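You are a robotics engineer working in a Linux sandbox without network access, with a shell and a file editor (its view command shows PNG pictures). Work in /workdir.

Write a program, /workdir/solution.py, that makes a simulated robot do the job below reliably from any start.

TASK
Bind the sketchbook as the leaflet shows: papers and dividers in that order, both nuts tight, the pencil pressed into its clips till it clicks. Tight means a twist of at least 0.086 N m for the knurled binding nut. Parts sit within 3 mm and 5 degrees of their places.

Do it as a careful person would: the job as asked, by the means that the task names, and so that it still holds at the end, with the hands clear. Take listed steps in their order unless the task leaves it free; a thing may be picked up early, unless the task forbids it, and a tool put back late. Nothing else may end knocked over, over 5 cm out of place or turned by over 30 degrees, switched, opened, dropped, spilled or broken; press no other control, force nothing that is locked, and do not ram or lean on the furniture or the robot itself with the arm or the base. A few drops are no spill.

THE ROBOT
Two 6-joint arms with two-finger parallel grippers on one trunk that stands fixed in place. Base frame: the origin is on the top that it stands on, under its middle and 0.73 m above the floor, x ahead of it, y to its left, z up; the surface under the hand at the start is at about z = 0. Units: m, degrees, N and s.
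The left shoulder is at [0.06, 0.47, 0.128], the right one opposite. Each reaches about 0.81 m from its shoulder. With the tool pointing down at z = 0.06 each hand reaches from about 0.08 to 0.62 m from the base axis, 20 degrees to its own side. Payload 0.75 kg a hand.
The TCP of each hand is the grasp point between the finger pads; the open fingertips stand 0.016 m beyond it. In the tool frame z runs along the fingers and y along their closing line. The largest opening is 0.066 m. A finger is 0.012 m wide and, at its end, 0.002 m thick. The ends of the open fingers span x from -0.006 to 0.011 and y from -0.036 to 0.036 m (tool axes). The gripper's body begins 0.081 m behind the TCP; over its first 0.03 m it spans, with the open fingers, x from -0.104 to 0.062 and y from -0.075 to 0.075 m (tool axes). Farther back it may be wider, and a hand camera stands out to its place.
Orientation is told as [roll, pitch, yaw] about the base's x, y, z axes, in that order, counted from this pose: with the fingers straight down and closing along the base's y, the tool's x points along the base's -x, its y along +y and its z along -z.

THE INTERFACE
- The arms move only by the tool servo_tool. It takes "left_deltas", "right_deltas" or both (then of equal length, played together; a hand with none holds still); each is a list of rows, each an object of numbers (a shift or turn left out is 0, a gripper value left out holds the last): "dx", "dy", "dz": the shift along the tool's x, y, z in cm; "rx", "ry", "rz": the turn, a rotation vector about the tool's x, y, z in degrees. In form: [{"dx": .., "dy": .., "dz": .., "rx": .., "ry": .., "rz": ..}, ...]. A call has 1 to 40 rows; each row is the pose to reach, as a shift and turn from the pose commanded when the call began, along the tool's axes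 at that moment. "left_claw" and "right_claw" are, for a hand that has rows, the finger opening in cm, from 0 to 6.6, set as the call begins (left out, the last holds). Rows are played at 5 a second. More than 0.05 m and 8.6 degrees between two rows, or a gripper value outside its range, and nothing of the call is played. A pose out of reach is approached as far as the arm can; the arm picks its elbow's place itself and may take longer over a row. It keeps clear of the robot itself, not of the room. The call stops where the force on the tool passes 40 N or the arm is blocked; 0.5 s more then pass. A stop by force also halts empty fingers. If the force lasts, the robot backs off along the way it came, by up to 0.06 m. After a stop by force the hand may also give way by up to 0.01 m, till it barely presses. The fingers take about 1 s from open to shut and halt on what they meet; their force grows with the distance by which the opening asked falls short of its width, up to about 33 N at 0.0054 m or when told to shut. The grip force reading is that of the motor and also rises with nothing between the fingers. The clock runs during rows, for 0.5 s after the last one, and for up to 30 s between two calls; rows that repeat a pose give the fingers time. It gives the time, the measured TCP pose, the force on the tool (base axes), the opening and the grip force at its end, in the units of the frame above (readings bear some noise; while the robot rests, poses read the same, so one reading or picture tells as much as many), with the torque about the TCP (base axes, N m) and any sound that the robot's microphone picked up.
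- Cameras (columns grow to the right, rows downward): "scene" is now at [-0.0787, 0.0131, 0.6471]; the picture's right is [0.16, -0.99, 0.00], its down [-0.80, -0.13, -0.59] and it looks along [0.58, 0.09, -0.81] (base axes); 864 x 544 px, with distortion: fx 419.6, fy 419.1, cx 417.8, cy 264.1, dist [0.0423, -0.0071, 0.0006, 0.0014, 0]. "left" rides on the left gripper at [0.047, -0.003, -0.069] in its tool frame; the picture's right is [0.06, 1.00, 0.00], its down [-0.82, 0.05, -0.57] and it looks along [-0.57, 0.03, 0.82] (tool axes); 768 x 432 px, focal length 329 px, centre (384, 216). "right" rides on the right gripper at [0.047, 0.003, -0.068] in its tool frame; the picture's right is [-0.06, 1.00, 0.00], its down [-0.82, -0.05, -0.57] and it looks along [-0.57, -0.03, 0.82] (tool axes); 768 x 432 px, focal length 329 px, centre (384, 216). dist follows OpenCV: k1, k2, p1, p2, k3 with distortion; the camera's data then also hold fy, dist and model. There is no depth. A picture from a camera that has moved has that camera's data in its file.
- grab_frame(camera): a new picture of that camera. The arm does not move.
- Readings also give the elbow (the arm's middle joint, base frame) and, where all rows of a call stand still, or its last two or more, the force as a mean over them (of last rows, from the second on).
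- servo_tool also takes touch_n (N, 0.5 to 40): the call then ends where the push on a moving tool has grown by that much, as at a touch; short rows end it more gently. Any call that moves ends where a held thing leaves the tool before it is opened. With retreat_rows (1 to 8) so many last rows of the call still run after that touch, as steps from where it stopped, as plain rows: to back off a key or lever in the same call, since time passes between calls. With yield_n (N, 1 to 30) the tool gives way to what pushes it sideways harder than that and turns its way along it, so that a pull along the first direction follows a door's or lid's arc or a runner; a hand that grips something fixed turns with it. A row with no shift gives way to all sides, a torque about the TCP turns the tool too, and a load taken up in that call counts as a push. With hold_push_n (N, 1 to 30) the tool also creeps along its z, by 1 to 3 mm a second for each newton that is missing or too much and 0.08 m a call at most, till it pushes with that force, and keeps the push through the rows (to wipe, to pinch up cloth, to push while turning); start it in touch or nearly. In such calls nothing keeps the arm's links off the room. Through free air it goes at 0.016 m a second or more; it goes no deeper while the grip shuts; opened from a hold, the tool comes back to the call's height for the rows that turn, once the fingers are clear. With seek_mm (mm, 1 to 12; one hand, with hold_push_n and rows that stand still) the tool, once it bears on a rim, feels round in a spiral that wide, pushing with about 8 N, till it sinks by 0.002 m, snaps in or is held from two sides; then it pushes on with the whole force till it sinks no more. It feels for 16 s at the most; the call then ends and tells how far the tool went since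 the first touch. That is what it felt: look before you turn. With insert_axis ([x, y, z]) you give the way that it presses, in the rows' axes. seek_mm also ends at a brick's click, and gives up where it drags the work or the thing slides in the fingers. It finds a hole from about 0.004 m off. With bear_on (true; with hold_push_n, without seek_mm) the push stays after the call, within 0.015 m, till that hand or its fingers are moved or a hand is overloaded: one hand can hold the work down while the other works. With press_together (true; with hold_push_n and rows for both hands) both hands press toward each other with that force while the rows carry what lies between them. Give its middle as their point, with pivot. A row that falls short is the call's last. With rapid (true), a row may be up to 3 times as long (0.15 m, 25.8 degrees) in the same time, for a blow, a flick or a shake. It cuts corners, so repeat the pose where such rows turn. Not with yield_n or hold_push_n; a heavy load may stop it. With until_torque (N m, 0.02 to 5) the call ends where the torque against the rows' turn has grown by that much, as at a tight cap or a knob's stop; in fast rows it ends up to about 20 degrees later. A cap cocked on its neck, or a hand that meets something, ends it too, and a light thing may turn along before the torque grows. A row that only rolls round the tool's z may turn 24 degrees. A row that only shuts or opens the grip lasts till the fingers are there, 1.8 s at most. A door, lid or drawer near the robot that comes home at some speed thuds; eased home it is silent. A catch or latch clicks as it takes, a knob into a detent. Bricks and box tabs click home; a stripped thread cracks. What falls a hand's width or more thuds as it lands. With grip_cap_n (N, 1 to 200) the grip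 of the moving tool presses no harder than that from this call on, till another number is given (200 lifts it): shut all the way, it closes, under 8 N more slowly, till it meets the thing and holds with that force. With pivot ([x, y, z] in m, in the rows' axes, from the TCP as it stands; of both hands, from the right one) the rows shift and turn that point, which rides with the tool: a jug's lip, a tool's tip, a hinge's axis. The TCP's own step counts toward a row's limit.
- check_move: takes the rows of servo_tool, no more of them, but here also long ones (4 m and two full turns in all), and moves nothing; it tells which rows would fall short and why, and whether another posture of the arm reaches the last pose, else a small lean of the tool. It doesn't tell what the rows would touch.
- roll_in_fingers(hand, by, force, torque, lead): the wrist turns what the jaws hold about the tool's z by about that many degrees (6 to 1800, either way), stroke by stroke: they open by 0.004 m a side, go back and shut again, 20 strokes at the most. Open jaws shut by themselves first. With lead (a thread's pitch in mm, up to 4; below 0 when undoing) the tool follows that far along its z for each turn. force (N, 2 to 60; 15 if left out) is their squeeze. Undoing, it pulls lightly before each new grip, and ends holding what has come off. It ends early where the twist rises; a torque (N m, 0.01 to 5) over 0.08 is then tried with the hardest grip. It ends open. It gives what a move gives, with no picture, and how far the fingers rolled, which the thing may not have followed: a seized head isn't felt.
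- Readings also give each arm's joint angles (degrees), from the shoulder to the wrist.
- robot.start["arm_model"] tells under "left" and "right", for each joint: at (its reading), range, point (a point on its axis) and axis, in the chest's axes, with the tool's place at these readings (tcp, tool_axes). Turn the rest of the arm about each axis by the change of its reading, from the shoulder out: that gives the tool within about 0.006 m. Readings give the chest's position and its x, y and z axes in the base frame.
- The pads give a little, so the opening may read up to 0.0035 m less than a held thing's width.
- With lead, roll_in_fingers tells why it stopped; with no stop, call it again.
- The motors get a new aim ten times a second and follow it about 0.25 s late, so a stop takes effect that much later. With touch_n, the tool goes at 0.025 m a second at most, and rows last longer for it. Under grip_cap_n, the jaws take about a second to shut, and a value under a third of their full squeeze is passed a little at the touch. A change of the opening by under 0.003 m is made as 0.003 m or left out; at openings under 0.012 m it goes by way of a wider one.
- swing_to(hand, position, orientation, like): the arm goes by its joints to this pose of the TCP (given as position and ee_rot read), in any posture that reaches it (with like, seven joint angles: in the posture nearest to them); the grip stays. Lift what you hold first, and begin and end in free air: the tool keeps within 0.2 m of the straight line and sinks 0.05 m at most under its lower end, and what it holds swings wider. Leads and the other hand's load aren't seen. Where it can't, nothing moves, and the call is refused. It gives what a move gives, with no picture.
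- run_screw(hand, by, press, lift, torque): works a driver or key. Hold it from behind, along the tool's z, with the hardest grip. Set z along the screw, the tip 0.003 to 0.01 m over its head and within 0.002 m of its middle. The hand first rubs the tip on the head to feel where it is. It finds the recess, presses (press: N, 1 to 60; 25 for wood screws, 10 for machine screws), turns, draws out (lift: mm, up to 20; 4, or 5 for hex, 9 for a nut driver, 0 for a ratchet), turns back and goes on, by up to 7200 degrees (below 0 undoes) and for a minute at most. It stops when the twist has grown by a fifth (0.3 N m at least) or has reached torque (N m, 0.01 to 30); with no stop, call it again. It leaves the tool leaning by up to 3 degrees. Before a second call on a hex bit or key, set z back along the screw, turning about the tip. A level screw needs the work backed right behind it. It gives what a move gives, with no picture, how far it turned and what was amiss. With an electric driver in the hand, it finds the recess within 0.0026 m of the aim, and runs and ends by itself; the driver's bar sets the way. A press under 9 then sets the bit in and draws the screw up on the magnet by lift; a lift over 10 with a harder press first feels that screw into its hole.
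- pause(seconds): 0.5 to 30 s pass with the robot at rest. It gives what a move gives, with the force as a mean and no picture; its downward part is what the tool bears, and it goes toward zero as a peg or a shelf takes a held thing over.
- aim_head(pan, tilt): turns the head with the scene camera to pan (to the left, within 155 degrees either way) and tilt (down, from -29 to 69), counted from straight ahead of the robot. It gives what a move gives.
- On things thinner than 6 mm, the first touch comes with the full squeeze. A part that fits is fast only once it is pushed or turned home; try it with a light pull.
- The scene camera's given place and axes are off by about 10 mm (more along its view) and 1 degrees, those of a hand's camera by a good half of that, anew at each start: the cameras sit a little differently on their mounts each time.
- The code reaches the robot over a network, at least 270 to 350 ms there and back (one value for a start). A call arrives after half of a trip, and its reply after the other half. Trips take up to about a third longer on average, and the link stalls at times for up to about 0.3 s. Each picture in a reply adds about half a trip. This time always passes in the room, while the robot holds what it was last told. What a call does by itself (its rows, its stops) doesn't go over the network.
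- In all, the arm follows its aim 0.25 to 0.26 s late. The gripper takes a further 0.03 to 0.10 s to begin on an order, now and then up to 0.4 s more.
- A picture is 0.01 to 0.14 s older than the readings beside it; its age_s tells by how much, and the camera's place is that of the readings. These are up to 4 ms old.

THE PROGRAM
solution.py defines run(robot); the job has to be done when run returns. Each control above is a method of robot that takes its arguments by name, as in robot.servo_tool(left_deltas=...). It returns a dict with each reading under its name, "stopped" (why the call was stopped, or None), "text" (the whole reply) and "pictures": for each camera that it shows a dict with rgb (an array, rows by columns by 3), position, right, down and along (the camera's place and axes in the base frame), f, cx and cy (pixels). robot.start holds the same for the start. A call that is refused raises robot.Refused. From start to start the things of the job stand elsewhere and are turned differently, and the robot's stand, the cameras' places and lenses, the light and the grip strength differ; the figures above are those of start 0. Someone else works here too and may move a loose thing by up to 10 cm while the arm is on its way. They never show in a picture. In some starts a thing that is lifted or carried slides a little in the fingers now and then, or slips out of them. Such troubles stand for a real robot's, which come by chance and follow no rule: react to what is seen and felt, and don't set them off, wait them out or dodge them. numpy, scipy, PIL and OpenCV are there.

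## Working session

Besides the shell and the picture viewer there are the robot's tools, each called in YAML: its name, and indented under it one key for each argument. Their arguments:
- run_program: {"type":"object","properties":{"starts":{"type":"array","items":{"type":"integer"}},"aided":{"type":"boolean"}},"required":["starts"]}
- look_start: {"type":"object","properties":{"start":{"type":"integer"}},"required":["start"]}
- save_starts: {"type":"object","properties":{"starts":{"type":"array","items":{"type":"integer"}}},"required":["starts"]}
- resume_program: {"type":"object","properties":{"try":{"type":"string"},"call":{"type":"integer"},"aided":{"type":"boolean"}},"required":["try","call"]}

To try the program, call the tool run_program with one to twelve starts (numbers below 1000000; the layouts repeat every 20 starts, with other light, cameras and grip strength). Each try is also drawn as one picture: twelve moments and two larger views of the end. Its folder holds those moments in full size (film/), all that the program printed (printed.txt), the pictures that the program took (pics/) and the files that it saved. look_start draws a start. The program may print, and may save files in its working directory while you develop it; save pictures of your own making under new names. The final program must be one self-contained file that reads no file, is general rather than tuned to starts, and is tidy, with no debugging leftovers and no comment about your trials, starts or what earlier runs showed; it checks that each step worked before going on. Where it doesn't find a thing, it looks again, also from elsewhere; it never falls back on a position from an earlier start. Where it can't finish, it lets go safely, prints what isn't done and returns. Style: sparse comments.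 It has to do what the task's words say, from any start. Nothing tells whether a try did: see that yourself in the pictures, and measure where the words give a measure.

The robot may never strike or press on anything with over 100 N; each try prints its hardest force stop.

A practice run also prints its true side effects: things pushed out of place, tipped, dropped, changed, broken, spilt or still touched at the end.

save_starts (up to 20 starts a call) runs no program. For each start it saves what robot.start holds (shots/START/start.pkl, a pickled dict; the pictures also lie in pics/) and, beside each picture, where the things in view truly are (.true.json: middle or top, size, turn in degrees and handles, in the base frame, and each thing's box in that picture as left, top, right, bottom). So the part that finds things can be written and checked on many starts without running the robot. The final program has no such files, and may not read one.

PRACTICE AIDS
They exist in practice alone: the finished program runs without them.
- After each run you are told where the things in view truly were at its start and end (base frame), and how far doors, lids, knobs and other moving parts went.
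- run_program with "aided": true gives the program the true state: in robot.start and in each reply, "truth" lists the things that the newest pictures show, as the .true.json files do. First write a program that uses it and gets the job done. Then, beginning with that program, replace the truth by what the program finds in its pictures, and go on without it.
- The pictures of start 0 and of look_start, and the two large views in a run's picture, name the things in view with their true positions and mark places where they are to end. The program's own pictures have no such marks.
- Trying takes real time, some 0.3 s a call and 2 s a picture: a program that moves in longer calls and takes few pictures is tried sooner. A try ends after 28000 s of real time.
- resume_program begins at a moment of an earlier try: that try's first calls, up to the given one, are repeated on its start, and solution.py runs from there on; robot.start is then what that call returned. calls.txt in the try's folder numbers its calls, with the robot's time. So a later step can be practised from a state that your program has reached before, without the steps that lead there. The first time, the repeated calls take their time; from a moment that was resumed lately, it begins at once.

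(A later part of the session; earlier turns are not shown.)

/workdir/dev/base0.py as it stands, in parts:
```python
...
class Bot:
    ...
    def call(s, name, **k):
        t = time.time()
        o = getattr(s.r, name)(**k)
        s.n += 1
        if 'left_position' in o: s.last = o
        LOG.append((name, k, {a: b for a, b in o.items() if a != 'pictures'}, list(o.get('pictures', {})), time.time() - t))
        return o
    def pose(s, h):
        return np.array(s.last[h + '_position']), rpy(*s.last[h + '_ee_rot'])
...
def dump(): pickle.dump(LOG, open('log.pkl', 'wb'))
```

View /workdir/v/a.png

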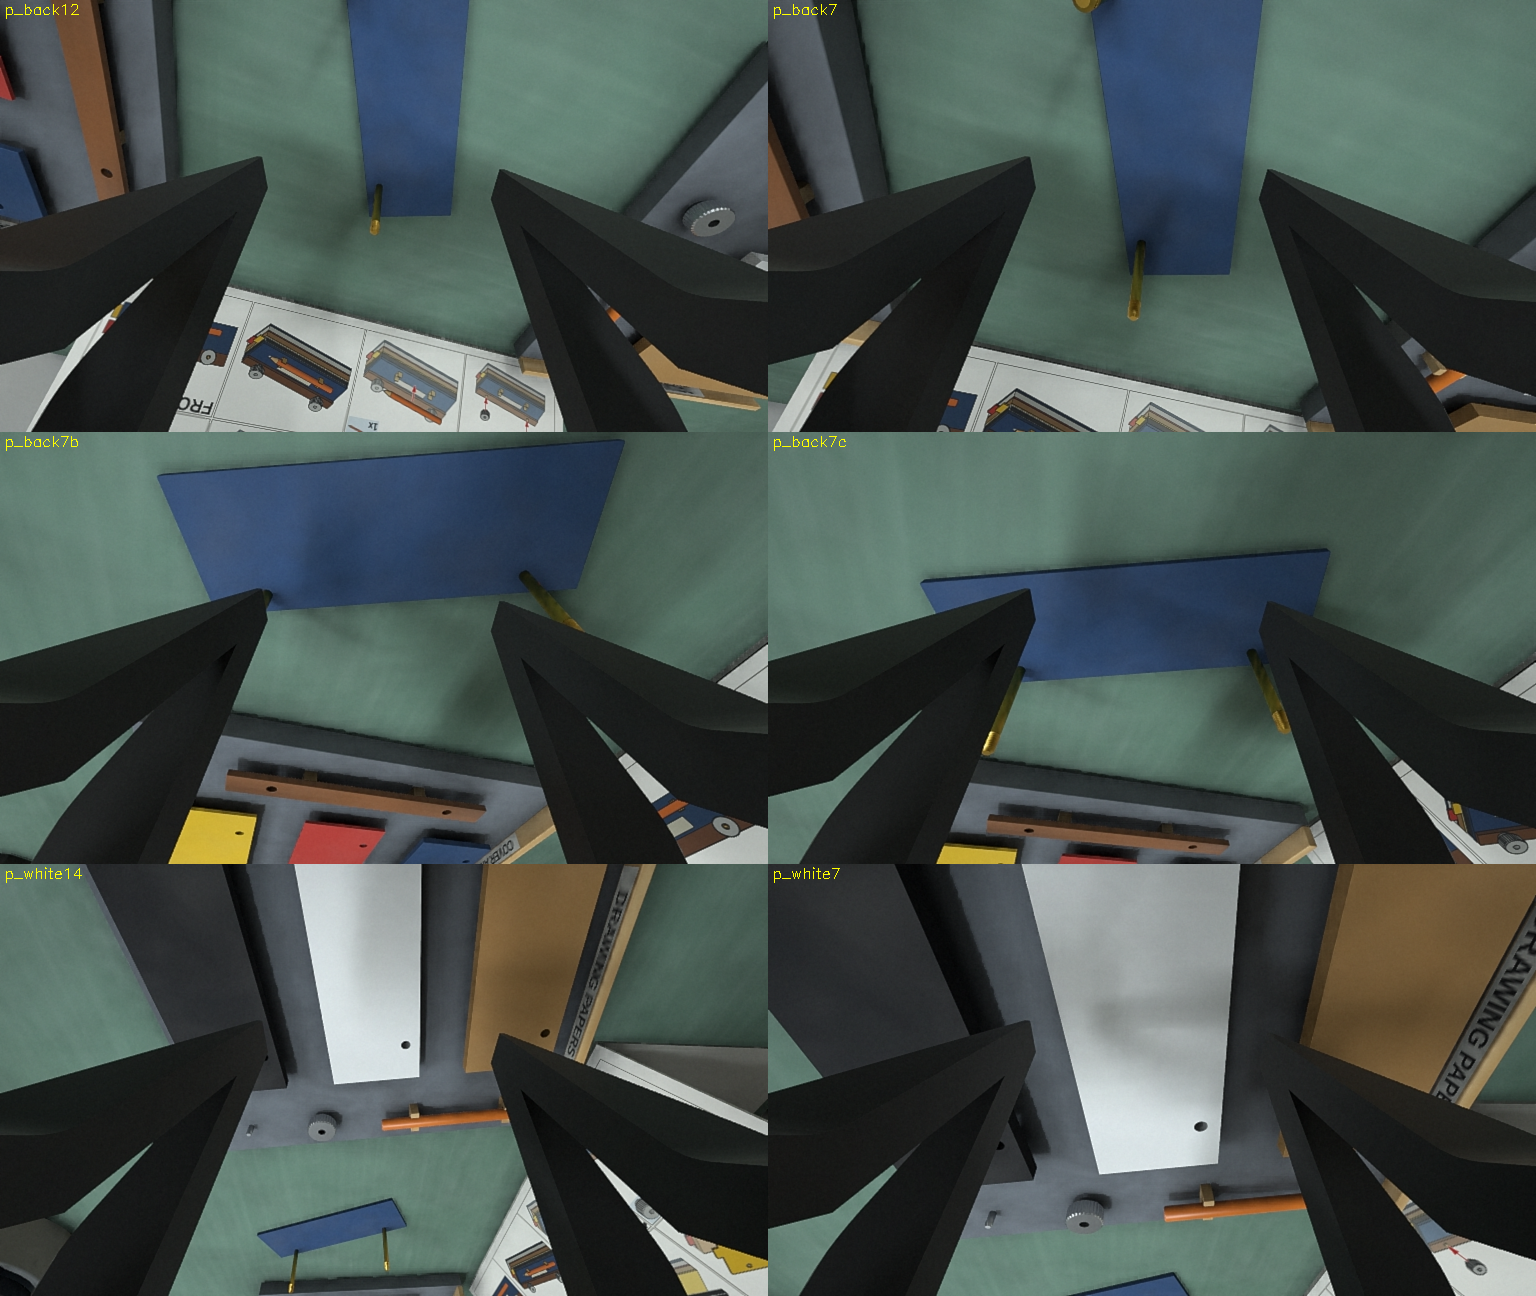

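View /workdir/v/b.png

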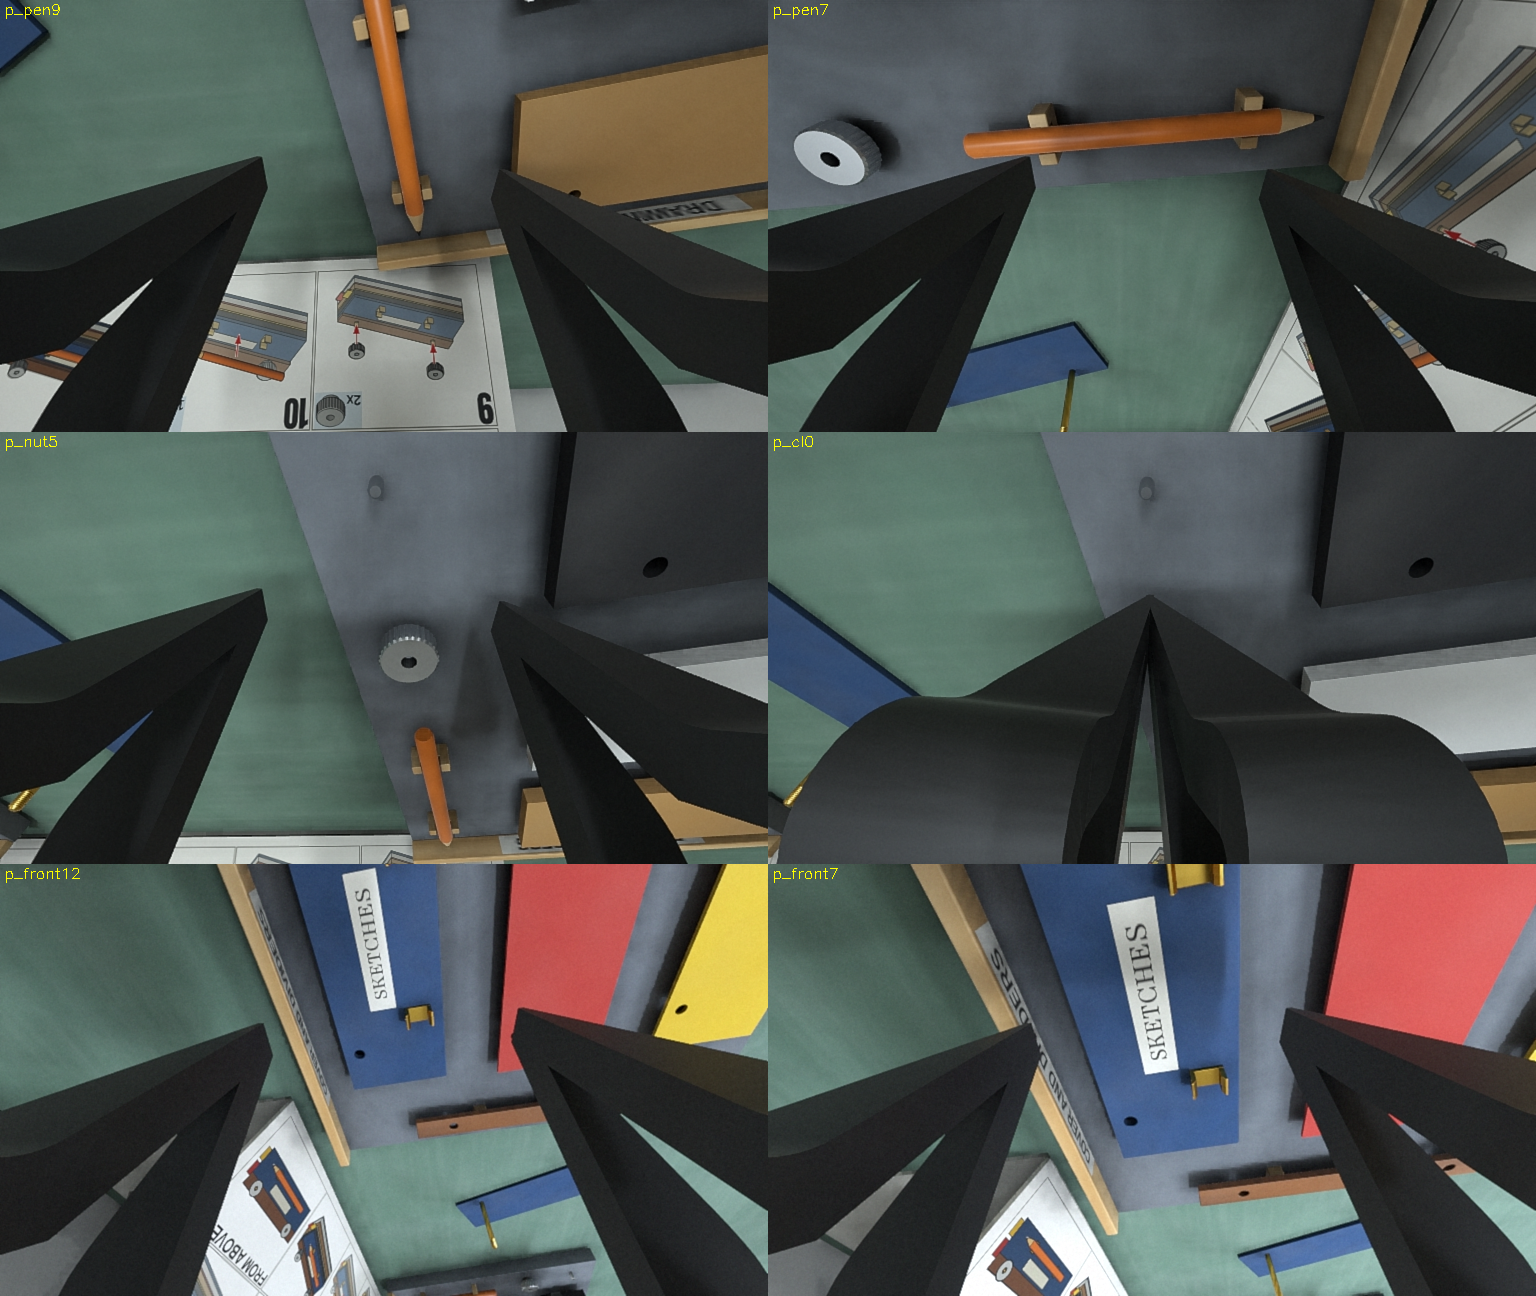

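```bash
cd /workdir; cat > dev/kin0.py <<'EOF'
import numpy as np, pickle
from scipy.spatial.transform import Rotation as Rot
R0 = np.diag([-1., 1., -1.])
def rpy(r, p, y): return Rot.from_euler('xyz', [r, p, y], degrees=True).as_matrix() @ R0
def rot(v):
    t=np.linalg.norm(v)
    if t<1e-12: return np.eye(3)
    x,y,z=np.array(v)/t; K=np.array([[0,-z,y],[z,0,-x],[-y,x,0]])
    return np.eye(3)+np.sin(t)*K+(1-np.cos(t))*K@K
J6=[0,1,3,4,5,6]
class Arm:
    def __init__(s,start,h):
        m=start['arm_model'][h]; c=np.array(start['chest position'])
        s.q0=np.radians(m['at'])[J6]; s.pt=np.array(m['point'])[J6]+c; s.ax=np.array(m['axis'])[J6]; s.ax/=np.linalg.norm(s.ax,axis=1)[:,None]
        s.p0=np.array(m['tcp'])+c; s.R0=Rot.from_matrix(np.array(m['tool_axes']).T).as_matrix()
    def fk(s,q,jac=False):
        R=np.eye(3); t=np.zeros(3); A=[];P=[]
        for i in range(6):
            A.append(R@s.ax[i]); P.append(R@s.pt[i]+t)
            Ri=rot(s.ax[i]*(q[i]-s.q0[i])); t=t+R@(s.pt[i]-Ri@s.pt[i]); R=R@Ri
        p=R@s.p0+t
        if jac: 
            A=np.array(A);P=np.array(P)
            return p,R@s.R0,np.vstack([np.cross(A,p-P).T,A.T])
        return p,R@s.R0
    def ik(s,p,R,q):
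        q=q.copy()
        for i in range(30):
            a,B,J=s.fk(q,True)
            e=np.r_[p-a,Rot.from_matrix(R@B.T).as_rotvec()]
            q+=np.linalg.solve(J,e)
            if np.abs(e).max()<1e-7: break
        return q
EOF
cat > dev/a1.py <<'EOF'
from kin0 import *
np.set_printoptions(precision=2,suppress=True,linewidth=200)
st=pickle.load(open('../shots/0/start.pkl','rb')); L=pickle.load(open('../runs/002_start0/log.pkl','rb'))
for h in ['left','right']:
    A=Arm(st,h); p=np.array(st[h+'_position'])+[0,0,0.000]; R=rpy(*st[h+'_ee_rot']); qp=A.q0
    for name,k,o,_,dt in L:
        if name!='servo_tool' or h+'_deltas' not in k: continue
        r=k[h+'_deltas'][-1]
        p=p+R@np.array([r['dx'],r['dy'],r['dz']])/100; R=R@rot(np.radians([r['rx'],r['ry'],r['rz']]))
        q=np.radians(o[h+'_joint angles'])[J6]; qm=A.ik(np.array(o[h+'_position']),rpy(*o[h+'_ee_rot']),q); qc=A.ik(p,R,q)
        J=A.fk(qm,True)[2]; tau=J.T@np.r_[o[h+'_force'],o[h+'_torque']]
        if len(k[h+'_deltas'])>1 or np.abs(qm-qp).max()>0.004: print(h[0],'move',np.degrees(qm-qp),'cmd-q',np.degrees(qc-qm),'tau',tau,'fkerr',np.abs(np.degrees(qm-q)).max().round(2)); 
        qp=qm
EOF
cd dev; python3 a1.py
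```

```text
l move [ 6.44 10.91 -2.8  -0.07 -8.9  29.34] cmd-q [ 0.18  0.52  0.14  0.01 -0.7   0.28] tau [-0.63  3.08  6.36 -0.15  4.9  -0.04] fkerr 0.08
l move [ 0.23  0.81 -0.42 -0.01 -0.29  0.33] cmd-q [ 0.13  0.31  0.57  0.12 -1.01  0.23] tau [-0.32  3.25  6.38 -0.03  4.94 -0.03] fkerr 0.08
l move [ 0.09  0.8   7.5  -0.02 -9.11  0.1 ] cmd-q [ 0.01  0.51  0.91  0.25 -0.83  0.07] tau [-0.36 -3.11 -2.3  -0.08 -0.38 -0.02] fkerr 0.05
l move [ 0.02  0.05  1.14 -0.06 -0.59  0.03] cmd-q [-0.13  0.45  0.48  0.44 -0.22 -0.11] tau [ 0.23 -2.81 -2.45  0.04 -0.75 -0.02] fkerr 0.11
l move [ -0.16   0.04  -0.12   0.38   0.86 -89.91] cmd-q [-0.12  0.36  0.15  0.2  -0.42 -0.36] tau [ 0.3   2.52  5.84  0.04  3.96 -0.02] fkerr 0.08
l move [-0.02  0.01 -0.05 -0.28 -0.18 -0.37] cmd-q [-0.1   0.25 -0.13  0.25 -0.44 -0.23] tau [0.33 2.49 5.23 0.27 3.61 0.06] fkerr 0.06
l move [-2.17 -5.45 14.2   0.18 -8.02 -2.41] cmd-q [-0.12 -1.73  0.52  0.13 -0.22  0.04] tau [ 0.07 -0.77 -5.59 -0.06 -4.06  0.  ] fkerr 0.07
l move [ 0.   -2.01  0.63 -0.    0.06  0.2 ] cmd-q [-0.14 -1.74  0.51 -0.   -0.02  0.16] tau [ 0.45  0.11 -4.6   0.16 -4.03 -0.03] fkerr 0.04
l move [-0.05 -3.33 -9.01 -0.01 13.06 -0.02] cmd-q [-0.11 -1.42 -0.88 -0.13  0.52  0.3 ] tau [-0.19  3.4   1.56 -0.06 -0.63 -0.02] fkerr 0.07
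l move [-30.03 -34.8   47.38   1.23 -13.85 -45.12] cmd-q [-0.08 -0.95  0.33 -0.57 -0.25  0.29] tau [ 0.16 -0.01 -3.84  0.07 -2.2  -0.  ] fkerr 0.07
l move [-0.21 -0.11  0.91 -1.11 -0.89  0.11] cmd-q [ 0.5  -0.16  0.02 -0.85  0.1   0.77] tau [-0.39 -0.54 -3.71 -0.15 -1.8  -0.01] fkerr 0.09
l move [  0.54   5.04   7.34  -0.5  -12.79   0.85] cmd-q [ 0.36  1.19  0.36 -0.72 -0.34  0.46] tau [-0.35 -1.8  -1.65 -0.04  0.12  0.05] fkerr 0.1
l move [ 0.09  1.41  0.41  0.15 -0.66 -0.39] cmd-q [ 0.3   1.15  0.25 -0.65 -0.12  0.48] tau [ 0.1  -1.87 -1.98  0.01 -0.02  0.03] fkerr 0.14
l move [-0.05  0.24  0.05  0.05 -0.07 -0.08] cmd-q [ 0.27  1.06  0.01 -0.7  -0.01  0.47] tau [ 0.22 -1.18 -0.6   0.07  0.53 -0.  ] fkerr 0.09
l move [-0.16  0.14 -0.02  0.14  0.04 -0.33] cmd-q [ 0.2   1.15 -0.35 -0.75  0.05  0.63] tau [ 0.75 -0.2   1.88  0.34  1.38  0.01] fkerr 0.12
l move [-0.2   0.24 -0.1  -0.03  0.01 -0.18] cmd-q [ 0.13  1.12 -0.71 -0.7   0.15  0.53] tau [-0.03  0.91  4.46 -0.06  2.42  0.02] fkerr 0.11
l move [ 0.17  0.06  0.24 -0.02 -0.16  0.18] cmd-q [ 0.39  0.15  0.17 -0.67  0.1   0.67] tau [-0.15 -0.76 -2.92 -0.15 -1.39 -0.06] fkerr 0.1
l move [ 0.2  -0.08  0.32 -0.04  0.05  0.23] cmd-q [ 0.34 -0.07  0.21 -0.7  -0.07  0.73] tau [-0.24 -0.7  -3.51 -0.21 -1.64 -0.04] fkerr 0.08
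l move [-0.27  0.02  0.14  0.04  0.06 -0.19] cmd-q [ 0.09 -0.39  0.25 -0.75 -0.02  0.41] tau [ 0.16 -0.17 -3.47  0.01 -1.99 -0.01] fkerr 0.13
l move [ 0.2  -0.04  0.01 -0.06 -0.05  0.23] cmd-q [ 0.45 -0.09 -0.38 -0.71  0.17  0.75] tau [-0.14  1.39  1.41 -0.13  0.14 -0.02] fkerr 0.11
l move [-0.03  0.03 -0.28  0.07  0.34 -0.07] cmd-q [ 0.36 -0.21 -0.53 -0.78  0.37  0.78] tau [-0.12  2.08  2.54 -0.09  0.26 -0.02] fkerr 0.13
l move [-0.01 -0.08  0.01  0.05  0.28 -0.03] cmd-q [ 0.3  -0.45 -0.67 -0.73  0.47  0.69] tau [-0.4   1.98  1.8  -0.25 -0.19 -0.02] fkerr 0.14
l move [ 0.05  0.04 -0.22 -0.02  0.33  0.06] cmd-q [ 0.25 -0.59 -0.54 -0.71  0.34  0.62] tau [-0.27  2.28  1.79 -0.2  -0.33 -0.03] fkerr 0.11
l move [ 0.07 -0.02 -0.   -0.02 -0.34  0.08] cmd-q [ 0.19  0.06 -0.03 -0.69  0.04  0.58] tau [-0.11  0.21 -0.96 -0.13 -0.42 -0.03] fkerr 0.09
l move [ 0.03 -0.02  0.05 -0.05 -0.25  0.05] cmd-q [ 0.22  0.4   0.17 -0.7   0.    0.61] tau [ 0.08 -1.22 -2.02  0.01 -0.41  0.  ] fkerr 0.07
l move [  7.92  18.93 -32.78  -0.05  13.2   90.11] cmd-q [ 0.24  1.06 -0.79 -0.39  0.39  0.48] tau [-0.43  1.04  4.66 -0.26  2.69 -0.04] fkerr 0.09
l move [ 0.02  0.59 -0.91  0.08  0.27  0.1 ] cmd-q [ 0.28  1.07 -0.91 -0.33  0.58  0.5 ] tau [-0.25  1.31  4.96 -0.23  2.82 -0.06] fkerr 0.08
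l move [  0.13   1.45   0.82  -0.    -2.48 -81.47] cmd-q [ 0.19  0.91  0.14 -0.33 -0.02  0.03] tau [-0.07 -1.9  -2.02 -0.08 -0.37  0.01] fkerr 0.13
l move [-0.    0.02  0.73  0.   -0.32 -0.41] cmd-q [ 0.12  0.76  0.42 -0.33 -0.3  -0.04] tau [ 0.32 -2.71 -2.38  0.14 -0.25  0.01] fkerr 0.12
l move [ 12.89 -10.73  22.79   0.1  -10.22  94.43] cmd-q [ 0.23 -1.08  0.41 -0.14 -0.38  0.45] tau [-0.27  0.17 -4.82 -0.07 -2.92  0.02] fkerr 0.06
l move [ 0.18 -1.86  0.21 -0.02 -0.34  0.91] cmd-q [ 0.24 -1.11  0.17 -0.16 -0.12  0.16] tau [-0.53  0.53 -3.46 -0.24 -2.58 -0.  ] fkerr 0.06
l move [ 0.19 -0.26  0.02 -0.27  0.05  0.43] cmd-q [ 0.06 -0.85  0.15  0.11 -0.17 -0.27] tau [-0.4   0.41 -3.57 -0.11 -2.34  0.01] fkerr 0.1
l move [-0.02 -0.04 -0.    0.17  0.03 -0.11] cmd-q [ 0.08 -0.81  0.16 -0.06 -0.2  -0.16] tau [ 0.25  0.11 -2.96  0.06 -1.75 -0.  ] fkerr 0.06
r move [-11.53 -12.43  15.47  -0.06  -2.3  -11.73] cmd-q [-0.19 -0.99  0.38 -0.12 -0.19  0.02] tau [ 0.15 -0.1  -4.75  0.01 -2.71  0.03] fkerr 0.09
r move [ -11.13   23.19   -7.75    0.14  -16.32 -101.72] cmd-q [-0.16  0.44 -0.38 -0.28 -0.59 -0.19] tau [ 0.13  1.63  5.48 -0.08  3.52 -0.03] fkerr 0.11
r move [-0.02  0.35 -0.18 -0.09 -1.02 -0.1 ] cmd-q [-0.3   0.53 -0.49 -0.23 -0.26 -0.44] tau [0.5  0.56 4.16 0.35 3.05 0.05] fkerr 0.09
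r move [-0.29  2.98  4.51  0.06 -8.29 -0.4 ] cmd-q [-0.17  0.85  0.09 -0.26 -0.05 -0.28] tau [ 0.52 -2.7  -2.73  0.08 -0.44 -0.04] fkerr 0.07
r move [ 0.03  0.5   0.35  0.19 -0.04 -0.55] cmd-q [-0.05  0.63  0.43 -0.46  0.15  0.43] tau [ 0.21 -2.62 -2.54  0.05 -0.91  0.03] fkerr 0.06
r move [ 2.59 -3.9   9.07 -0.21 -2.15 94.45] cmd-q [ 0.11 -1.64  0.73 -0.33 -0.56  0.28] tau [-0.03  0.26 -4.81 -0.04 -3.2  -0.05] fkerr 0.06
r move [ 0.16 -2.37  0.5   0.17 -0.87 -0.29] cmd-q [ 0.11 -1.57  0.62 -0.44 -0.46  0.42] tau [-0.04 -0.11 -4.75 -0.12 -2.81 -0.04] fkerr 0.09
```

```bash
cd /workdir; cat > dev/e2.py <<'EOF'
def rows_to(pc, Rc, poses):
    out = []
    for p, R in poses:
        v = np.r_[Rc.T @ (p - pc) * 100, Rot.from_matrix(Rc.T @ R).as_rotvec(degrees=True)]
        out.append(dict(zip(['dx', 'dy', 'dz', 'rx', 'ry', 'rz'], map(float, v))))
    return out
def run(robot):
    np.set_printoptions(precision=2, suppress=True, linewidth=200)
    b = Bot(robot)
    rng = np.random.default_rng(0)
    try:
        b.call('swing_to', hand='right', position=[0.3, -0.35, 0.2], orientation=[0, 0, 0])
        for h, pos, yaw in [('left', [0.32, 0.0, 0.10], 20), ('left', [0.28, 0.32, 0.10], -80), ('right', [0.32, 0.0, 0.10], 20)]:
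            A = Arm(robot.start, h)
            o = b.call('swing_to', hand=h, position=pos, orientation=[0, 0, yaw])
            print(o['stopped'], o['text'][:100].replace('\n', ' '))
            pc, Rc = np.array(pos), rpy(0, 0, yaw)
            def read():
                return A.ik(*b.pose(h), np.radians(b.last[h + '_joint angles'])[J6])
            q = read(); qc = A.ik(pc, Rc, q)
            print('swing cmd-q', np.degrees(qc - q))
            q00 = qc.copy()
            def goq(q1, n=1, hold=0, tag=''):
                nonlocal pc, Rc, qc, q
                poses = [A.fk(qc + (q1 - qc) * (i + 1) / n) for i in range(n)]
                poses += [poses[-1]] * hold
                o = b.call('servo_tool', **{h + '_deltas': rows_to(pc, Rc, poses)})
                pc, Rc = poses[-1]; qc = q1; q2 = read()
                print(tag, 'n', n, hold, 'move', np.degrees(q2 - q), 'cmd-q', np.degrees(qc - q2), o['stopped'] or '')
                q = q2
            for sg in ([1, 1, 1, 1, 1, 1], [-1, -1, -1, -1, -1, -1], [1, 1, -1, 1, -1, 1], [-1, -1, 1, -1, 1, -1]):
                goq(q00 + np.radians(sg) * 2.5, 3)
                goq(qc, 1, 1)
                for i in range(3): goq(qc + np.radians(sg) * 0.1)
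            goq(q00, 3)
            goq(q00 - np.radians([0, 0, 0, 0, 0, 80]), 12)
            goq(q00 - np.radians([0, 6, 6, 0, 0, 80]), 4)
            goq(q00 - np.radians([0, 0, 0, 0, 0, 80]), 4)
            goq(q00, 12)
            goq(q00 - np.radians([0, 6, 6, 0, 0, 0]), 4)
            goq(q00, 4)
            o = b.call('swing_to', hand=h, position=[0.28, 0.33 if h == 'left' else -0.33, 0.2], orientation=[0, 0, 0])
    finally:
        dump()
EOF
cat dev/base0.py dev/kin0.py dev/e2.py > solution.py
```

```text
(no output)
```

run_program:
  starts: [0]

```text
start 0: the program ran to its end; ended at 126 s after 88 calls; force stops 0; side effects: none; picture: runs/003_start0/film.png
truly, at the start (base frame, m): back cover middle [0.323, -0.001, 0.025], turned -157.0 degrees; white paper block middle [0.346, 0.312, 0.03], turned -82.0 degrees; red divider card middle [0.358, -0.272, 0.027], turned -89.0 degrees; brown paper block middle [0.433, 0.324, 0.03], turned -82.0 degrees; yellow divider card middle [0.271, -0.273, 0.027], turned -89.0 degrees; black paper block middle [0.26, 0.301, 0.03], turned -82.0 degrees; front cover middle [0.445, -0.273, 0.033], turned -89.0 degrees; walnut spine strip middle [0.358, -0.148, 0.028], turned 1.0 degrees; knurled binding nut middle [0.154, 0.178, 0.007], turned -162.0 degrees; knurled binding nut middle [0.319, 0.183, 0.025], turned -82.0 degrees; orange pocket pencil middle [0.423, 0.196, 0.029], turned 8.0 degrees; cover parts board middle [0.364, -0.243, 0.016], turned -89.0 degrees; leaflet middle [0.619, 0.04, 0.133], turned -90.0 degrees; paper parts board middle [0.356, 0.283, 0.016], turned -82.0 degrees
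truly, at the end (base frame, m): back cover middle [0.315, -0.004, 0.025], turned -159.0 degrees; white paper block middle [0.346, 0.312, 0.03], turned -82.0 degrees; red divider card middle [0.358, -0.272, 0.027], turned -89.0 degrees; brown paper block middle [0.433, 0.324, 0.03], turned -82.0 degrees; yellow divider card middle [0.271, -0.273, 0.027], turned -89.0 degrees; black paper block middle [0.26, 0.301, 0.03], turned -82.0 degrees; front cover middle [0.445, -0.273, 0.033], turned -89.0 degrees; walnut spine strip middle [0.358, -0.148, 0.028], turned 1.0 degrees; knurled binding nut middle [0.154, 0.178, 0.007], turned -162.0 degrees; knurled binding nut middle [0.319, 0.183, 0.025], turned -82.0 degrees; orange pocket pencil middle [0.423, 0.196, 0.029], turned 8.0 degrees; paper parts board middle [0.356, 0.283, 0.016], turned -82.0 degrees; cover parts board middle [0.364, -0.243, 0.016], turned -89.0 degrees; leaflet middle [0.619, 0.04, 0.133], turned -90.0 degrees
 [ 0.1  -0.22  0.03  0.2   0.35  0.22] 
 n 1 1 move [ 0.02  0.08  0.02 -0.    0.04  0.01] cmd-q [ 0.08 -0.3   0.01  0.2   0.31  0.21] 
 n 1 0 move [0.08 0.09 0.06 0.07 0.05 0.05] cmd-q [ 0.1  -0.29  0.04  0.23  0.36  0.26] 
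 n 1 0 move [0.06 0.08 0.48 0.15 0.01 0.1 ] cmd-q [ 0.15 -0.27 -0.33  0.18  0.45  0.26] 
 n 1 0 move [0.17 0.05 0.06 0.02 0.02 0.15] cmd-q [ 0.08 -0.22 -0.3   0.26  0.52  0.21] 
 n 3 0 move [-5.14 -2.55 -4.97 -4.73 -4.24 -4.96] cmd-q [-0.09 -2.96 -0.63 -0.31 -0.53 -0.13] 
 n 1 1 move [-0.02 -0.01 -0.24 -0.04  0.03 -0.03] cmd-q [-0.07 -2.96 -0.39 -0.27 -0.56 -0.11] 
 n 1 0 move [-0.02 -0.06 -0.1  -0.15 -0.36 -0.02] cmd-q [-0.14 -3.   -0.39 -0.21 -0.3  -0.19] 
 n 1 0 move [-0.13 -0.02 -0.23  0.04 -0.04 -0.05] cmd-q [-0.11 -3.08 -0.26 -0.35 -0.36 -0.24] 
 n 1 0 move [-0.06 -0.05 -0.11 -0.61  0.01 -0.11] cmd-q [-0.15 -3.13 -0.25  0.17 -0.48 -0.23] 
 n 3 0 move [ 5.03  2.49 -0.09  5.17 -0.06  4.74] cmd-q [ 0.12 -0.32  0.14  0.3  -0.12  0.33] 
 n 1 1 move [ 0.04  0.01  0.21  0.07 -0.15  0.03] cmd-q [ 0.08 -0.33 -0.07  0.23  0.03  0.3 ] 
 n 1 0 move [ 0.11  0.13  0.08  0.06 -0.01  0.2 ] cmd-q [ 0.07 -0.36 -0.25  0.28 -0.06  0.19] 
 n 1 0 move [ 0.14  0.39 -0.21 -0.08  0.16  0.15] cmd-q [ 0.03 -0.65 -0.15  0.46 -0.32  0.14] 
 n 1 0 move [ 0.04  0.28 -0.25  0.22 -0.24  0.01] cmd-q [ 0.1  -0.83  0.    0.34 -0.19  0.23] 
 n 3 0 move [-5.05 -3.2   5.18 -4.83  4.52 -4.82] cmd-q [-0.15 -2.93  0.12 -0.12  0.59 -0.25] 
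 n 1 1 move [-0.04 -0.12  0.27 -0.1   0.05 -0.04] cmd-q [-0.11 -2.81 -0.15 -0.03  0.54 -0.2 ] 
 n 1 0 move [-0.1  -0.2   0.17  0.07 -0.03 -0.1 ] cmd-q [-0.12 -2.71 -0.21 -0.2   0.67 -0.2 ] 
 n 1 0 move [-0.13 -0.08  0.11 -0.12  0.31 -0.14] cmd-q [-0.08 -2.73 -0.22 -0.17  0.46 -0.16] 
 n 1 0 move [-0.17 -0.09  0.12 -0.02 -0.04 -0.17] cmd-q [-0.01 -2.74 -0.24 -0.26  0.6  -0.09] 
 n 3 0 move [ 2.69  0.44 -2.16  2.29 -1.92  2.72] cmd-q [ 0.1  -0.38 -0.88  0.25 -0.28 -0.01] 
 n 12 0 move [  0.     0.09  -0.12   0.22  -0.59 -79.9 ] cmd-q [ 0.1  -0.48 -0.76  0.03  0.31 -0.11] 
 n 4 0 move [ 0.06 -3.59 -5.88  0.03  0.23 -0.05] cmd-q [ 0.04 -2.89 -0.88 -0.    0.08 -0.06] 
 n 4 0 move [ 0.01  3.53  4.74 -0.12  0.12  0.02] cmd-q [ 0.03 -0.42  0.37  0.12 -0.03 -0.08] 
 n 12 0 move [ 0.02  0.12  0.68  0.13 -0.1  79.51] cmd-q [ 0.   -0.54 -0.31 -0.01  0.07  0.41] 
 n 4 0 move [-0.02 -3.61 -5.69 -0.02  0.17  0.39] cmd-q [ 0.02 -2.93 -0.62  0.01 -0.1   0.02] 
 n 4 0 move [ 0.01  3.37  5.42 -0.07 -0.37  0.02] cmd-q [ 0.01 -0.3  -0.04  0.08  0.27  0.  ]
```

```bash
cd /workdir; ls runs; head -62 $(ls -d runs/* | tail -1)/printed.txt
```

```text
002_start0
003_start0
None time_s: 2.9 left_position: [0.3205, 0.0032, 0.0962] left_ee_rot: [1.0, 0.2, 20.0] left_force: [-4.7,
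swing cmd-q [ 0.23 -0.35 -0.1  -0.04 -0.56  0.23]
 n 3 0 move [2.46 2.23 2.53 2.19 1.4  2.67] cmd-q [ 0.27 -0.08 -0.14  0.27  0.53  0.06] 
 n 1 1 move [0.05 0.08 0.11 0.18 0.03 0.01] cmd-q [ 0.21 -0.16 -0.25  0.09  0.5   0.05] 
 n 1 0 move [ 0.09  0.26 -0.15  0.14  0.8   0.25] cmd-q [ 0.23 -0.31  0.    0.06 -0.2  -0.1 ] 
 n 1 0 move [-0.01  0.08 -0.12  0.09  0.15 -0.03] cmd-q [ 0.34 -0.3   0.22  0.07 -0.24  0.03] 
 n 1 0 move [ 0.22 -0.04  0.58  0.12 -0.43  0.18] cmd-q [ 0.22 -0.15 -0.26  0.05  0.29 -0.05] 
 n 3 0 move [-4.9  -2.58 -4.8  -5.12 -4.58 -5.27] cmd-q [-0.18 -2.88 -0.75 -0.13 -0.43 -0.08] 
 n 1 1 move [ 0.   -0.07 -0.02 -0.03 -0.33  0.09] cmd-q [-0.18 -2.81 -0.74 -0.1  -0.11 -0.18] 
 n 1 0 move [-0.13 -0.06 -0.21 -0.05  0.04 -0.14] cmd-q [-0.16 -2.85 -0.63 -0.15 -0.25 -0.14] 
 n 1 0 move [-0.08 -0.22 -0.03 -0.28 -0.33 -0.19] cmd-q [-0.17 -2.74 -0.7   0.02 -0.02 -0.05] 
 n 1 0 move [-0.14 -0.13 -0.17 -0.   -0.12 -0.16] cmd-q [-0.13 -2.71 -0.63 -0.07 -0.    0.01] 
 n 3 0 move [ 4.86  2.53  0.61  5.19 -0.11  5.  ] cmd-q [ 0.3   0.06 -0.94  0.03  0.41  0.31] 
 n 1 1 move [ 0.05  0.1  -0.09  0.08  0.09  0.14] cmd-q [ 0.25 -0.04 -0.85 -0.05  0.32  0.17] 
 n 1 0 move [ 0.1   0.12  0.05  0.09 -0.07  0.09] cmd-q [ 0.25 -0.06 -1.   -0.03  0.28  0.18] 
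 n 1 0 move [ 0.18  0.22  0.02 -0.02 -0.04  0.07] cmd-q [ 0.17 -0.18 -1.12  0.09  0.23  0.21] 
 n 1 0 move [ 0.17  0.24 -0.41  0.01  0.07  0.18] cmd-q [ 0.1  -0.32 -0.81  0.18  0.06  0.13] 
 n 3 0 move [-4.89 -2.78  4.39 -4.89  4.98 -4.63] cmd-q [-0.31 -2.84  0.1  -0.22  0.38 -0.54] 
 n 1 1 move [-0.06 -0.19  0.31 -0.03 -0.03 -0.15] cmd-q [-0.26 -2.65 -0.2  -0.19  0.41 -0.39] 
 n 1 0 move [-0.07 -0.05  0.04 -0.01  0.01 -0.07] cmd-q [-0.28 -2.7  -0.14 -0.28  0.49 -0.42] 
 n 1 0 move [-0.24  0.03 -0.08  0.02  0.35 -0.25] cmd-q [-0.14 -2.83  0.04 -0.4   0.24 -0.27] 
 n 1 0 move [-0.18 -0.18  0.47 -0.06 -0.1  -0.17] cmd-q [-0.06 -2.76 -0.32 -0.44  0.44 -0.2 ] 
 n 3 0 move [ 2.57  0.39 -2.33  2.25 -2.2   2.54] cmd-q [ 0.17 -0.34 -0.79  0.11 -0.16  0.06] 
 n 12 0 move [  0.06   0.39  -0.18   0.18  -0.57 -79.56] cmd-q [ 0.11 -0.73 -0.61 -0.08  0.4  -0.38] 
 n 4 0 move [-0.03 -4.09 -5.33 -0.08  0.12 -0.33] cmd-q [ 0.14 -2.64 -1.27  0.    0.28 -0.05] 
 n 4 0 move [ 0.09  3.55  4.96 -0.14  0.1   0.11] cmd-q [ 0.05 -0.19 -0.23  0.14  0.18 -0.16] 
 n 12 0 move [-0.01  0.23  0.06  0.26 -0.01 79.27] cmd-q [ 0.06 -0.42 -0.3  -0.11  0.19  0.57] 
 n 4 0 move [-0.03 -3.37 -5.73 -0.03  0.19  0.69] cmd-q [ 0.09 -3.05 -0.57 -0.09 -0.   -0.12] 
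 n 4 0 move [ 0.07  2.84  5.99 -0.2  -0.37  0.07] cmd-q [ 0.02  0.11 -0.56  0.11  0.37 -0.19] 
None time_s: 44.6 left_position: [0.2798, 0.3207, 0.1011] left_ee_rot: [-0.2, 0.2, -79.8] left_force: [0.
swing cmd-q [ 0.1   0.02  0.21  0.   -0.52 -0.1 ]
 n 3 0 move [2.5  2.53 2.59 2.31 1.67 2.32] cmd-q [ 0.1  -0.01  0.13  0.2   0.31  0.07] 
 n 1 1 move [0.06 0.07 0.03 0.02 0.04 0.06] cmd-q [ 0.04 -0.08  0.09  0.18  0.28  0.02] 
 n 1 0 move [0.23 0.07 0.13 0.05 0.07 0.22] cmd-q [-0.09 -0.05  0.06  0.23  0.31 -0.11] 
 n 1 0 move [ 0.    0.11  0.11  0.18  0.2  -0.06] cmd-q [ 0.01 -0.06  0.05  0.16  0.21  0.05] 
 n 1 0 move [0.06 0.   0.1  0.02 0.03 0.06] cmd-q [0.05 0.03 0.05 0.24 0.28 0.09] 
 n 3 0 move [-4.58 -3.75 -4.46 -4.96 -4.62 -4.51] cmd-q [-0.67 -1.52 -0.79 -0.1  -0.4  -0.7 ] 
 n 1 1 move [-0.06 -0.05 -0.21 -0.14  0.11 -0.01] cmd-q [-0.6  -1.47 -0.58  0.04 -0.51 -0.7 ] 
 n 1 0 move [-0.25 -0.07 -0.08 -0.04 -0.07 -0.23] cmd-q [-0.45 -1.5  -0.6  -0.02 -0.54 -0.57] 
 n 1 0 move [-0.37 -0.08 -0.06  0.09 -0.31 -0.59] cmd-q [-0.18 -1.52 -0.63 -0.21 -0.33 -0.08] 
 n 1 0 move [ 0.   -0.01 -0.11 -0.22  0.03 -0.  ] cmd-q [-0.28 -1.62 -0.62 -0.08 -0.46 -0.18] 
 n 3 0 move [ 5.05  3.35  0.05  4.76 -0.12  5.41] cmd-q [-0.03  0.33 -0.38  0.46 -0.04 -0.29] 
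 n 1 1 move [ 0.12  0.12 -0.05  0.01  0.06  0.02] cmd-q [-0.15  0.21 -0.33  0.45 -0.1  -0.3 ] 
 n 1 0 move [-0.1   0.14 -0.01  0.33  0.01 -0.17] cmd-q [ 0.05  0.17 -0.42  0.22 -0.21 -0.04] 
 n 1 0 move [ 0.21  0.14  0.02 -0.08 -0.09  0.14] cmd-q [-0.06  0.13 -0.54  0.4  -0.22 -0.08] 
 n 1 0 move [ 0.13  0.2  -0.17  0.    0.11  0.12] cmd-q [-0.09  0.03 -0.47  0.5  -0.42 -0.1 ] 
 n 3 0 move [-5.03 -3.64  4.42 -4.61  4.85 -5.19] cmd-q [-0.35 -1.63  0.41 -0.2   0.03 -0.21] 
 n 1 1 move [-0.06 -0.28  0.3  -0.09  0.05 -0.02] cmd-q [-0.29 -1.35  0.11 -0.11 -0.02 -0.19] 
 n 1 0 move [-0.06 -0.03  0.03  0.    0.    0.04] cmd-q [-0.33 -1.42  0.18 -0.21  0.08 -0.32] 
 n 1 0 move [-0.25 -0.15  0.1  -0.02  0.04 -0.24] cmd-q [-0.18 -1.37  0.18 -0.3   0.14 -0.18] 
 n 1 0 move [-0.11 -0.03  0.19 -0.17 -0.03 -0.03] cmd-q [-0.17 -1.45  0.09 -0.22  0.27 -0.25] 
 n 3 0 move [ 2.75  1.27 -2.02  2.41 -2.14  2.74] cmd-q [-0.12  0.08 -0.69  0.17 -0.38 -0.2 ] 
 n 12 0 move [  0.03   0.16  -0.23   0.2   -0.34 -79.87] cmd-q [-0.14 -0.08 -0.46 -0.04 -0.04 -0.32] 
 n 4 0 move [-0.17 -4.6  -5.56  0.11 -0.1  -0.49] cmd-q [ 0.03 -1.48 -0.91 -0.15  0.06  0.16] 
 n 4 0 move [ 0.23  4.18  5.16 -0.2   0.    0.29] cmd-q [-0.2   0.35 -0.07  0.06  0.06 -0.12] 
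 n 12 0 move [-0.05  0.55  0.11  0.21  0.1  79.46] cmd-q [-0.14 -0.21 -0.18 -0.15 -0.04  0.42] 
 n 4 0 move [-0.05 -4.71 -5.38  0.01 -0.08  0.47] cmd-q [-0.09 -1.5  -0.8  -0.15  0.04 -0.05] 
 n 4 0 move [ 0.12  4.25  5.26 -0.15  0.1   0.06] cmd-q [-0.21  0.25 -0.06 -0.   -0.05 -0.11] 
None time_s: 86.4 left_position: [0.2789, 0.3296, 0.1901] left_ee_rot: [1.1, 1.6, -0.1] left_force: [1.3,
swing cmd-q [ 0.14 -0.42 -0.71  0.02 -0.08  0.24]
 n 3 0 move [2.54 2.3  1.77 2.32 2.07 2.52] cmd-q [ 0.1  -0.22  0.03  0.2   0.35  0.22] 
 n 1 1 move [ 0.02  0.08  0.02 -0.    0.04  0.01] cmd-q [ 0.08 -0.3   0.01  0.2   0.31  0.21] 
```

```bash
cd /workdir; cat > dev/e3.py <<'EOF'
def rows_to(pc, Rc, poses):
    out = []
    for p, R in poses:
        v = np.r_[Rc.T @ (p - pc) * 100, Rot.from_matrix(Rc.T @ R).as_rotvec(degrees=True)]
        out.append(dict(zip(['dx', 'dy', 'dz', 'rx', 'ry', 'rz'], map(float, v))))
    return out
def run(robot):
    np.set_printoptions(precision=2, suppress=True, linewidth=200)
    b = Bot(robot)
    try:
        b.call('swing_to', hand='right', position=[0.3, -0.35, 0.2], orientation=[0, 0, 0])
        for h, pos, yaw in [('left', [0.32, 0.05, 0.16], 20)]:
            A = Arm(robot.start, h)
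            o = b.call('swing_to', hand=h, position=pos, orientation=[0, 0, yaw])
            pc, Rc = np.array(pos), rpy(0, 0, yaw)
            def read():
                return A.ik(*b.pose(h), np.radians(b.last[h + '_joint angles'])[J6])
            q = read(); qc = A.ik(pc, Rc, q)
            q00 = qc.copy()
            def goq(q1, n=1, hold=0, tag=''):
                nonlocal pc, Rc, qc, q
                poses = [A.fk(qc + (q1 - qc) * (i + 1) / n) for i in range(n)]
                poses += [poses[-1]] * hold
                o = b.call('servo_tool', **{h + '_deltas': rows_to(pc, Rc, poses)})
                pc, Rc = poses[-1]; qc = q1; q = read()
                print(tag, 'q', np.degrees(q - q00), 'cmd-q', np.degrees(qc - q), (b.pose(h)[0] - pc) * 1000)
            goq(q00 + np.radians([2, 2, 2, 2, 2, 2]), 3)
            for i in range(4): goq(qc, tag='hold')
            for i in range(2):
                b.call('pause', seconds=2); q = read(); print('pause q', np.degrees(q - q00))
            for i in range(14): goq(qc + np.radians([0, 0, 0.1, 0, 0, 0]), tag='elb+')
            for i in range(14): goq(qc - np.radians([0, 0, 0.1, 0, 0, 0]), tag='elb-')
            for i in range(8): goq(qc + np.radians([0, 0.1, 0, 0, 0, 0]), tag='sho+')
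            for i in range(8): goq(qc + np.radians([0.1, 0, 0, 0, 0, 0]), tag='wai+')
    finally:
        dump()
EOF
cat dev/base0.py dev/kin0.py dev/e3.py > solution.py; cat > dev/last.sh <<'EOF'
ls -d /workdir/runs/* | tail -1
EOF
```

```text
(no output)
```

run_program:
  starts: [0]

```text
start 0: the program ran to its end; ended at 60 s after 53 calls; force stops 0; side effects: none; picture: runs/004_start0/film.png
truly, at the start (base frame, m): back cover middle [0.323, -0.001, 0.025], turned -157.0 degrees; white paper block middle [0.346, 0.312, 0.03], turned -82.0 degrees; red divider card middle [0.358, -0.272, 0.027], turned -89.0 degrees; brown paper block middle [0.433, 0.324, 0.03], turned -82.0 degrees; yellow divider card middle [0.271, -0.273, 0.027], turned -89.0 degrees; black paper block middle [0.26, 0.301, 0.03], turned -82.0 degrees; front cover middle [0.445, -0.273, 0.033], turned -89.0 degrees; walnut spine strip middle [0.358, -0.148, 0.028], turned 1.0 degrees; knurled binding nut middle [0.154, 0.178, 0.007], turned -162.0 degrees; knurled binding nut middle [0.319, 0.183, 0.025], turned -82.0 degrees; orange pocket pencil middle [0.423, 0.196, 0.029], turned 8.0 degrees; cover parts board middle [0.364, -0.243, 0.016], turned -89.0 degrees; leaflet middle [0.619, 0.04, 0.133], turned -90.0 degrees; paper parts board middle [0.356, 0.283, 0.016], turned -82.0 degrees
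truly, at the end (base frame, m): back cover middle [0.323, -0.001, 0.025], turned -157.0 degrees; white paper block middle [0.346, 0.312, 0.03], turned -82.0 degrees; red divider card middle [0.358, -0.272, 0.027], turned -89.0 degrees; brown paper block middle [0.433, 0.324, 0.03], turned -82.0 degrees; yellow divider card middle [0.271, -0.273, 0.027], turned -89.0 degrees; black paper block middle [0.26, 0.301, 0.03], turned -82.0 degrees; front cover middle [0.445, -0.273, 0.033], turned -89.0 degrees; walnut spine strip middle [0.358, -0.148, 0.028], turned 1.0 degrees; knurled binding nut middle [0.154, 0.178, 0.007], turned -162.0 degrees; knurled binding nut middle [0.319, 0.183, 0.025], turned -82.0 degrees; orange pocket pencil middle [0.423, 0.196, 0.029], turned 8.0 degrees; cover parts board middle [0.364, -0.243, 0.016], turned -89.0 degrees; paper parts board middle [0.356, 0.283, 0.016], turned -82.0 degrees; leaflet middle [0.619, 0.04, 0.133], turned -90.0 degrees
  0.26] [-0.41  1.75 -6.63]
elb- q [1.97 2.64 2.86 1.98 2.27 1.67] cmd-q [ 0.03 -0.64 -0.16  0.02 -0.27  0.33] [-0.51  1.5  -5.91]
elb- q [1.95 2.65 2.82 2.04 2.18 1.95] cmd-q [ 0.05 -0.65 -0.22 -0.04 -0.18  0.05] [-0.5   1.44 -6.39]
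elb- q [1.98 2.65 2.84 1.95 2.14 1.99] cmd-q [ 0.02 -0.65 -0.34  0.05 -0.14  0.01] [-0.6   1.79 -6.98]
elb- q [1.97 2.68 2.78 1.95 2.17 1.99] cmd-q [ 0.03 -0.68 -0.38  0.05 -0.17  0.01] [-0.7   2.03 -7.46]
elb- q [1.97 2.72 2.58 1.96 2.23 1.98] cmd-q [ 0.03 -0.72 -0.28  0.04 -0.23  0.02] [-0.59  1.87 -7.24]
elb- q [1.96 2.75 2.53 1.96 2.26 1.98] cmd-q [ 0.04 -0.75 -0.33  0.04 -0.26  0.02] [-0.69  2.11 -7.72]
elb- q [1.96 2.77 2.38 2.   2.19 1.99] cmd-q [ 0.04 -0.77 -0.28  0.   -0.19  0.01] [-0.58  1.66 -7.71]
elb- q [1.99 2.79 2.17 1.92 2.25 2.04] cmd-q [ 0.01 -0.79 -0.17  0.08 -0.25 -0.04] [-0.48  1.5  -7.39]
sho+ q [2.   2.81 2.14 1.92 2.26 2.04] cmd-q [-0.   -0.71 -0.14  0.08 -0.26 -0.04] [-0.48  1.4  -6.55]
sho+ q [2.01 2.82 2.15 1.91 2.25 1.95] cmd-q [-0.01 -0.62 -0.15  0.09 -0.25  0.05] [-0.49  1.41 -5.82]
sho+ q [2.01 2.82 2.19 1.92 2.12 1.95] cmd-q [-0.01 -0.52 -0.19  0.08 -0.12  0.05] [-0.39  1.11 -5.18]
sho+ q [2.02 2.81 2.24 1.93 2.08 1.95] cmd-q [-0.02 -0.41 -0.24  0.07 -0.08  0.05] [-0.49  1.12 -4.54]
sho+ q [2.04 2.94 2.23 1.91 2.05 1.98] cmd-q [-0.04 -0.44 -0.23  0.09 -0.05  0.02] [-0.59  0.92 -4.8 ]
sho+ q [2.02 3.04 2.16 1.99 2.14 1.94] cmd-q [-0.02 -0.44 -0.16  0.01 -0.14  0.06] [-0.69  0.92 -4.36]
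sho+ q [2.01 3.   2.26 1.99 2.08 1.93] cmd-q [-0.01 -0.3  -0.26  0.01 -0.08  0.07] [-0.69  1.12 -3.73]
sho+ q [2.01 3.01 2.3  1.99 2.03 1.93] cmd-q [-0.01 -0.21 -0.3   0.01 -0.03  0.07] [-0.69  1.12 -3.19]
wai+ q [2.02 3.03 2.3  1.99 2.   1.93] cmd-q [ 0.08 -0.23 -0.3   0.01 -0.    0.07] [ 0.04  1.42 -3.39]
wai+ q [2.03 3.14 2.18 1.97 2.11 1.95] cmd-q [ 0.17 -0.34 -0.18  0.03 -0.11  0.05] [ 0.78  1.73 -3.69]
wai+ q [2.1  3.08 2.3  1.98 2.05 2.02] cmd-q [ 0.2  -0.28 -0.3   0.02 -0.05 -0.02] [ 0.81  2.03 -3.79]
wai+ q [2.19 3.12 2.31 2.05 2.12 1.9 ] cmd-q [ 0.21 -0.32 -0.31 -0.05 -0.12  0.1 ] [ 0.55  2.23 -4.09]
wai+ q [2.29 3.23 2.28 2.02 2.24 1.9 ] cmd-q [ 0.21 -0.43 -0.28 -0.02 -0.24  0.1 ] [ 0.49  2.53 -4.79]
wai+ q [2.33 3.25 2.24 2.01 2.26 1.83] cmd-q [ 0.27 -0.45 -0.24 -0.01 -0.26  0.17] [ 1.02  2.73 -4.79]
wai+ q [2.49 3.26 2.26 2.01 2.23 1.89] cmd-q [ 0.21 -0.46 -0.26 -0.01 -0.23  0.11] [ 0.56  2.43 -4.99]
wai+ q [2.59 3.31 2.17 2.03 2.26 1.99] cmd-q [ 0.21 -0.51 -0.17 -0.03 -0.26  0.01] [ 0.7   2.22 -4.99]
```

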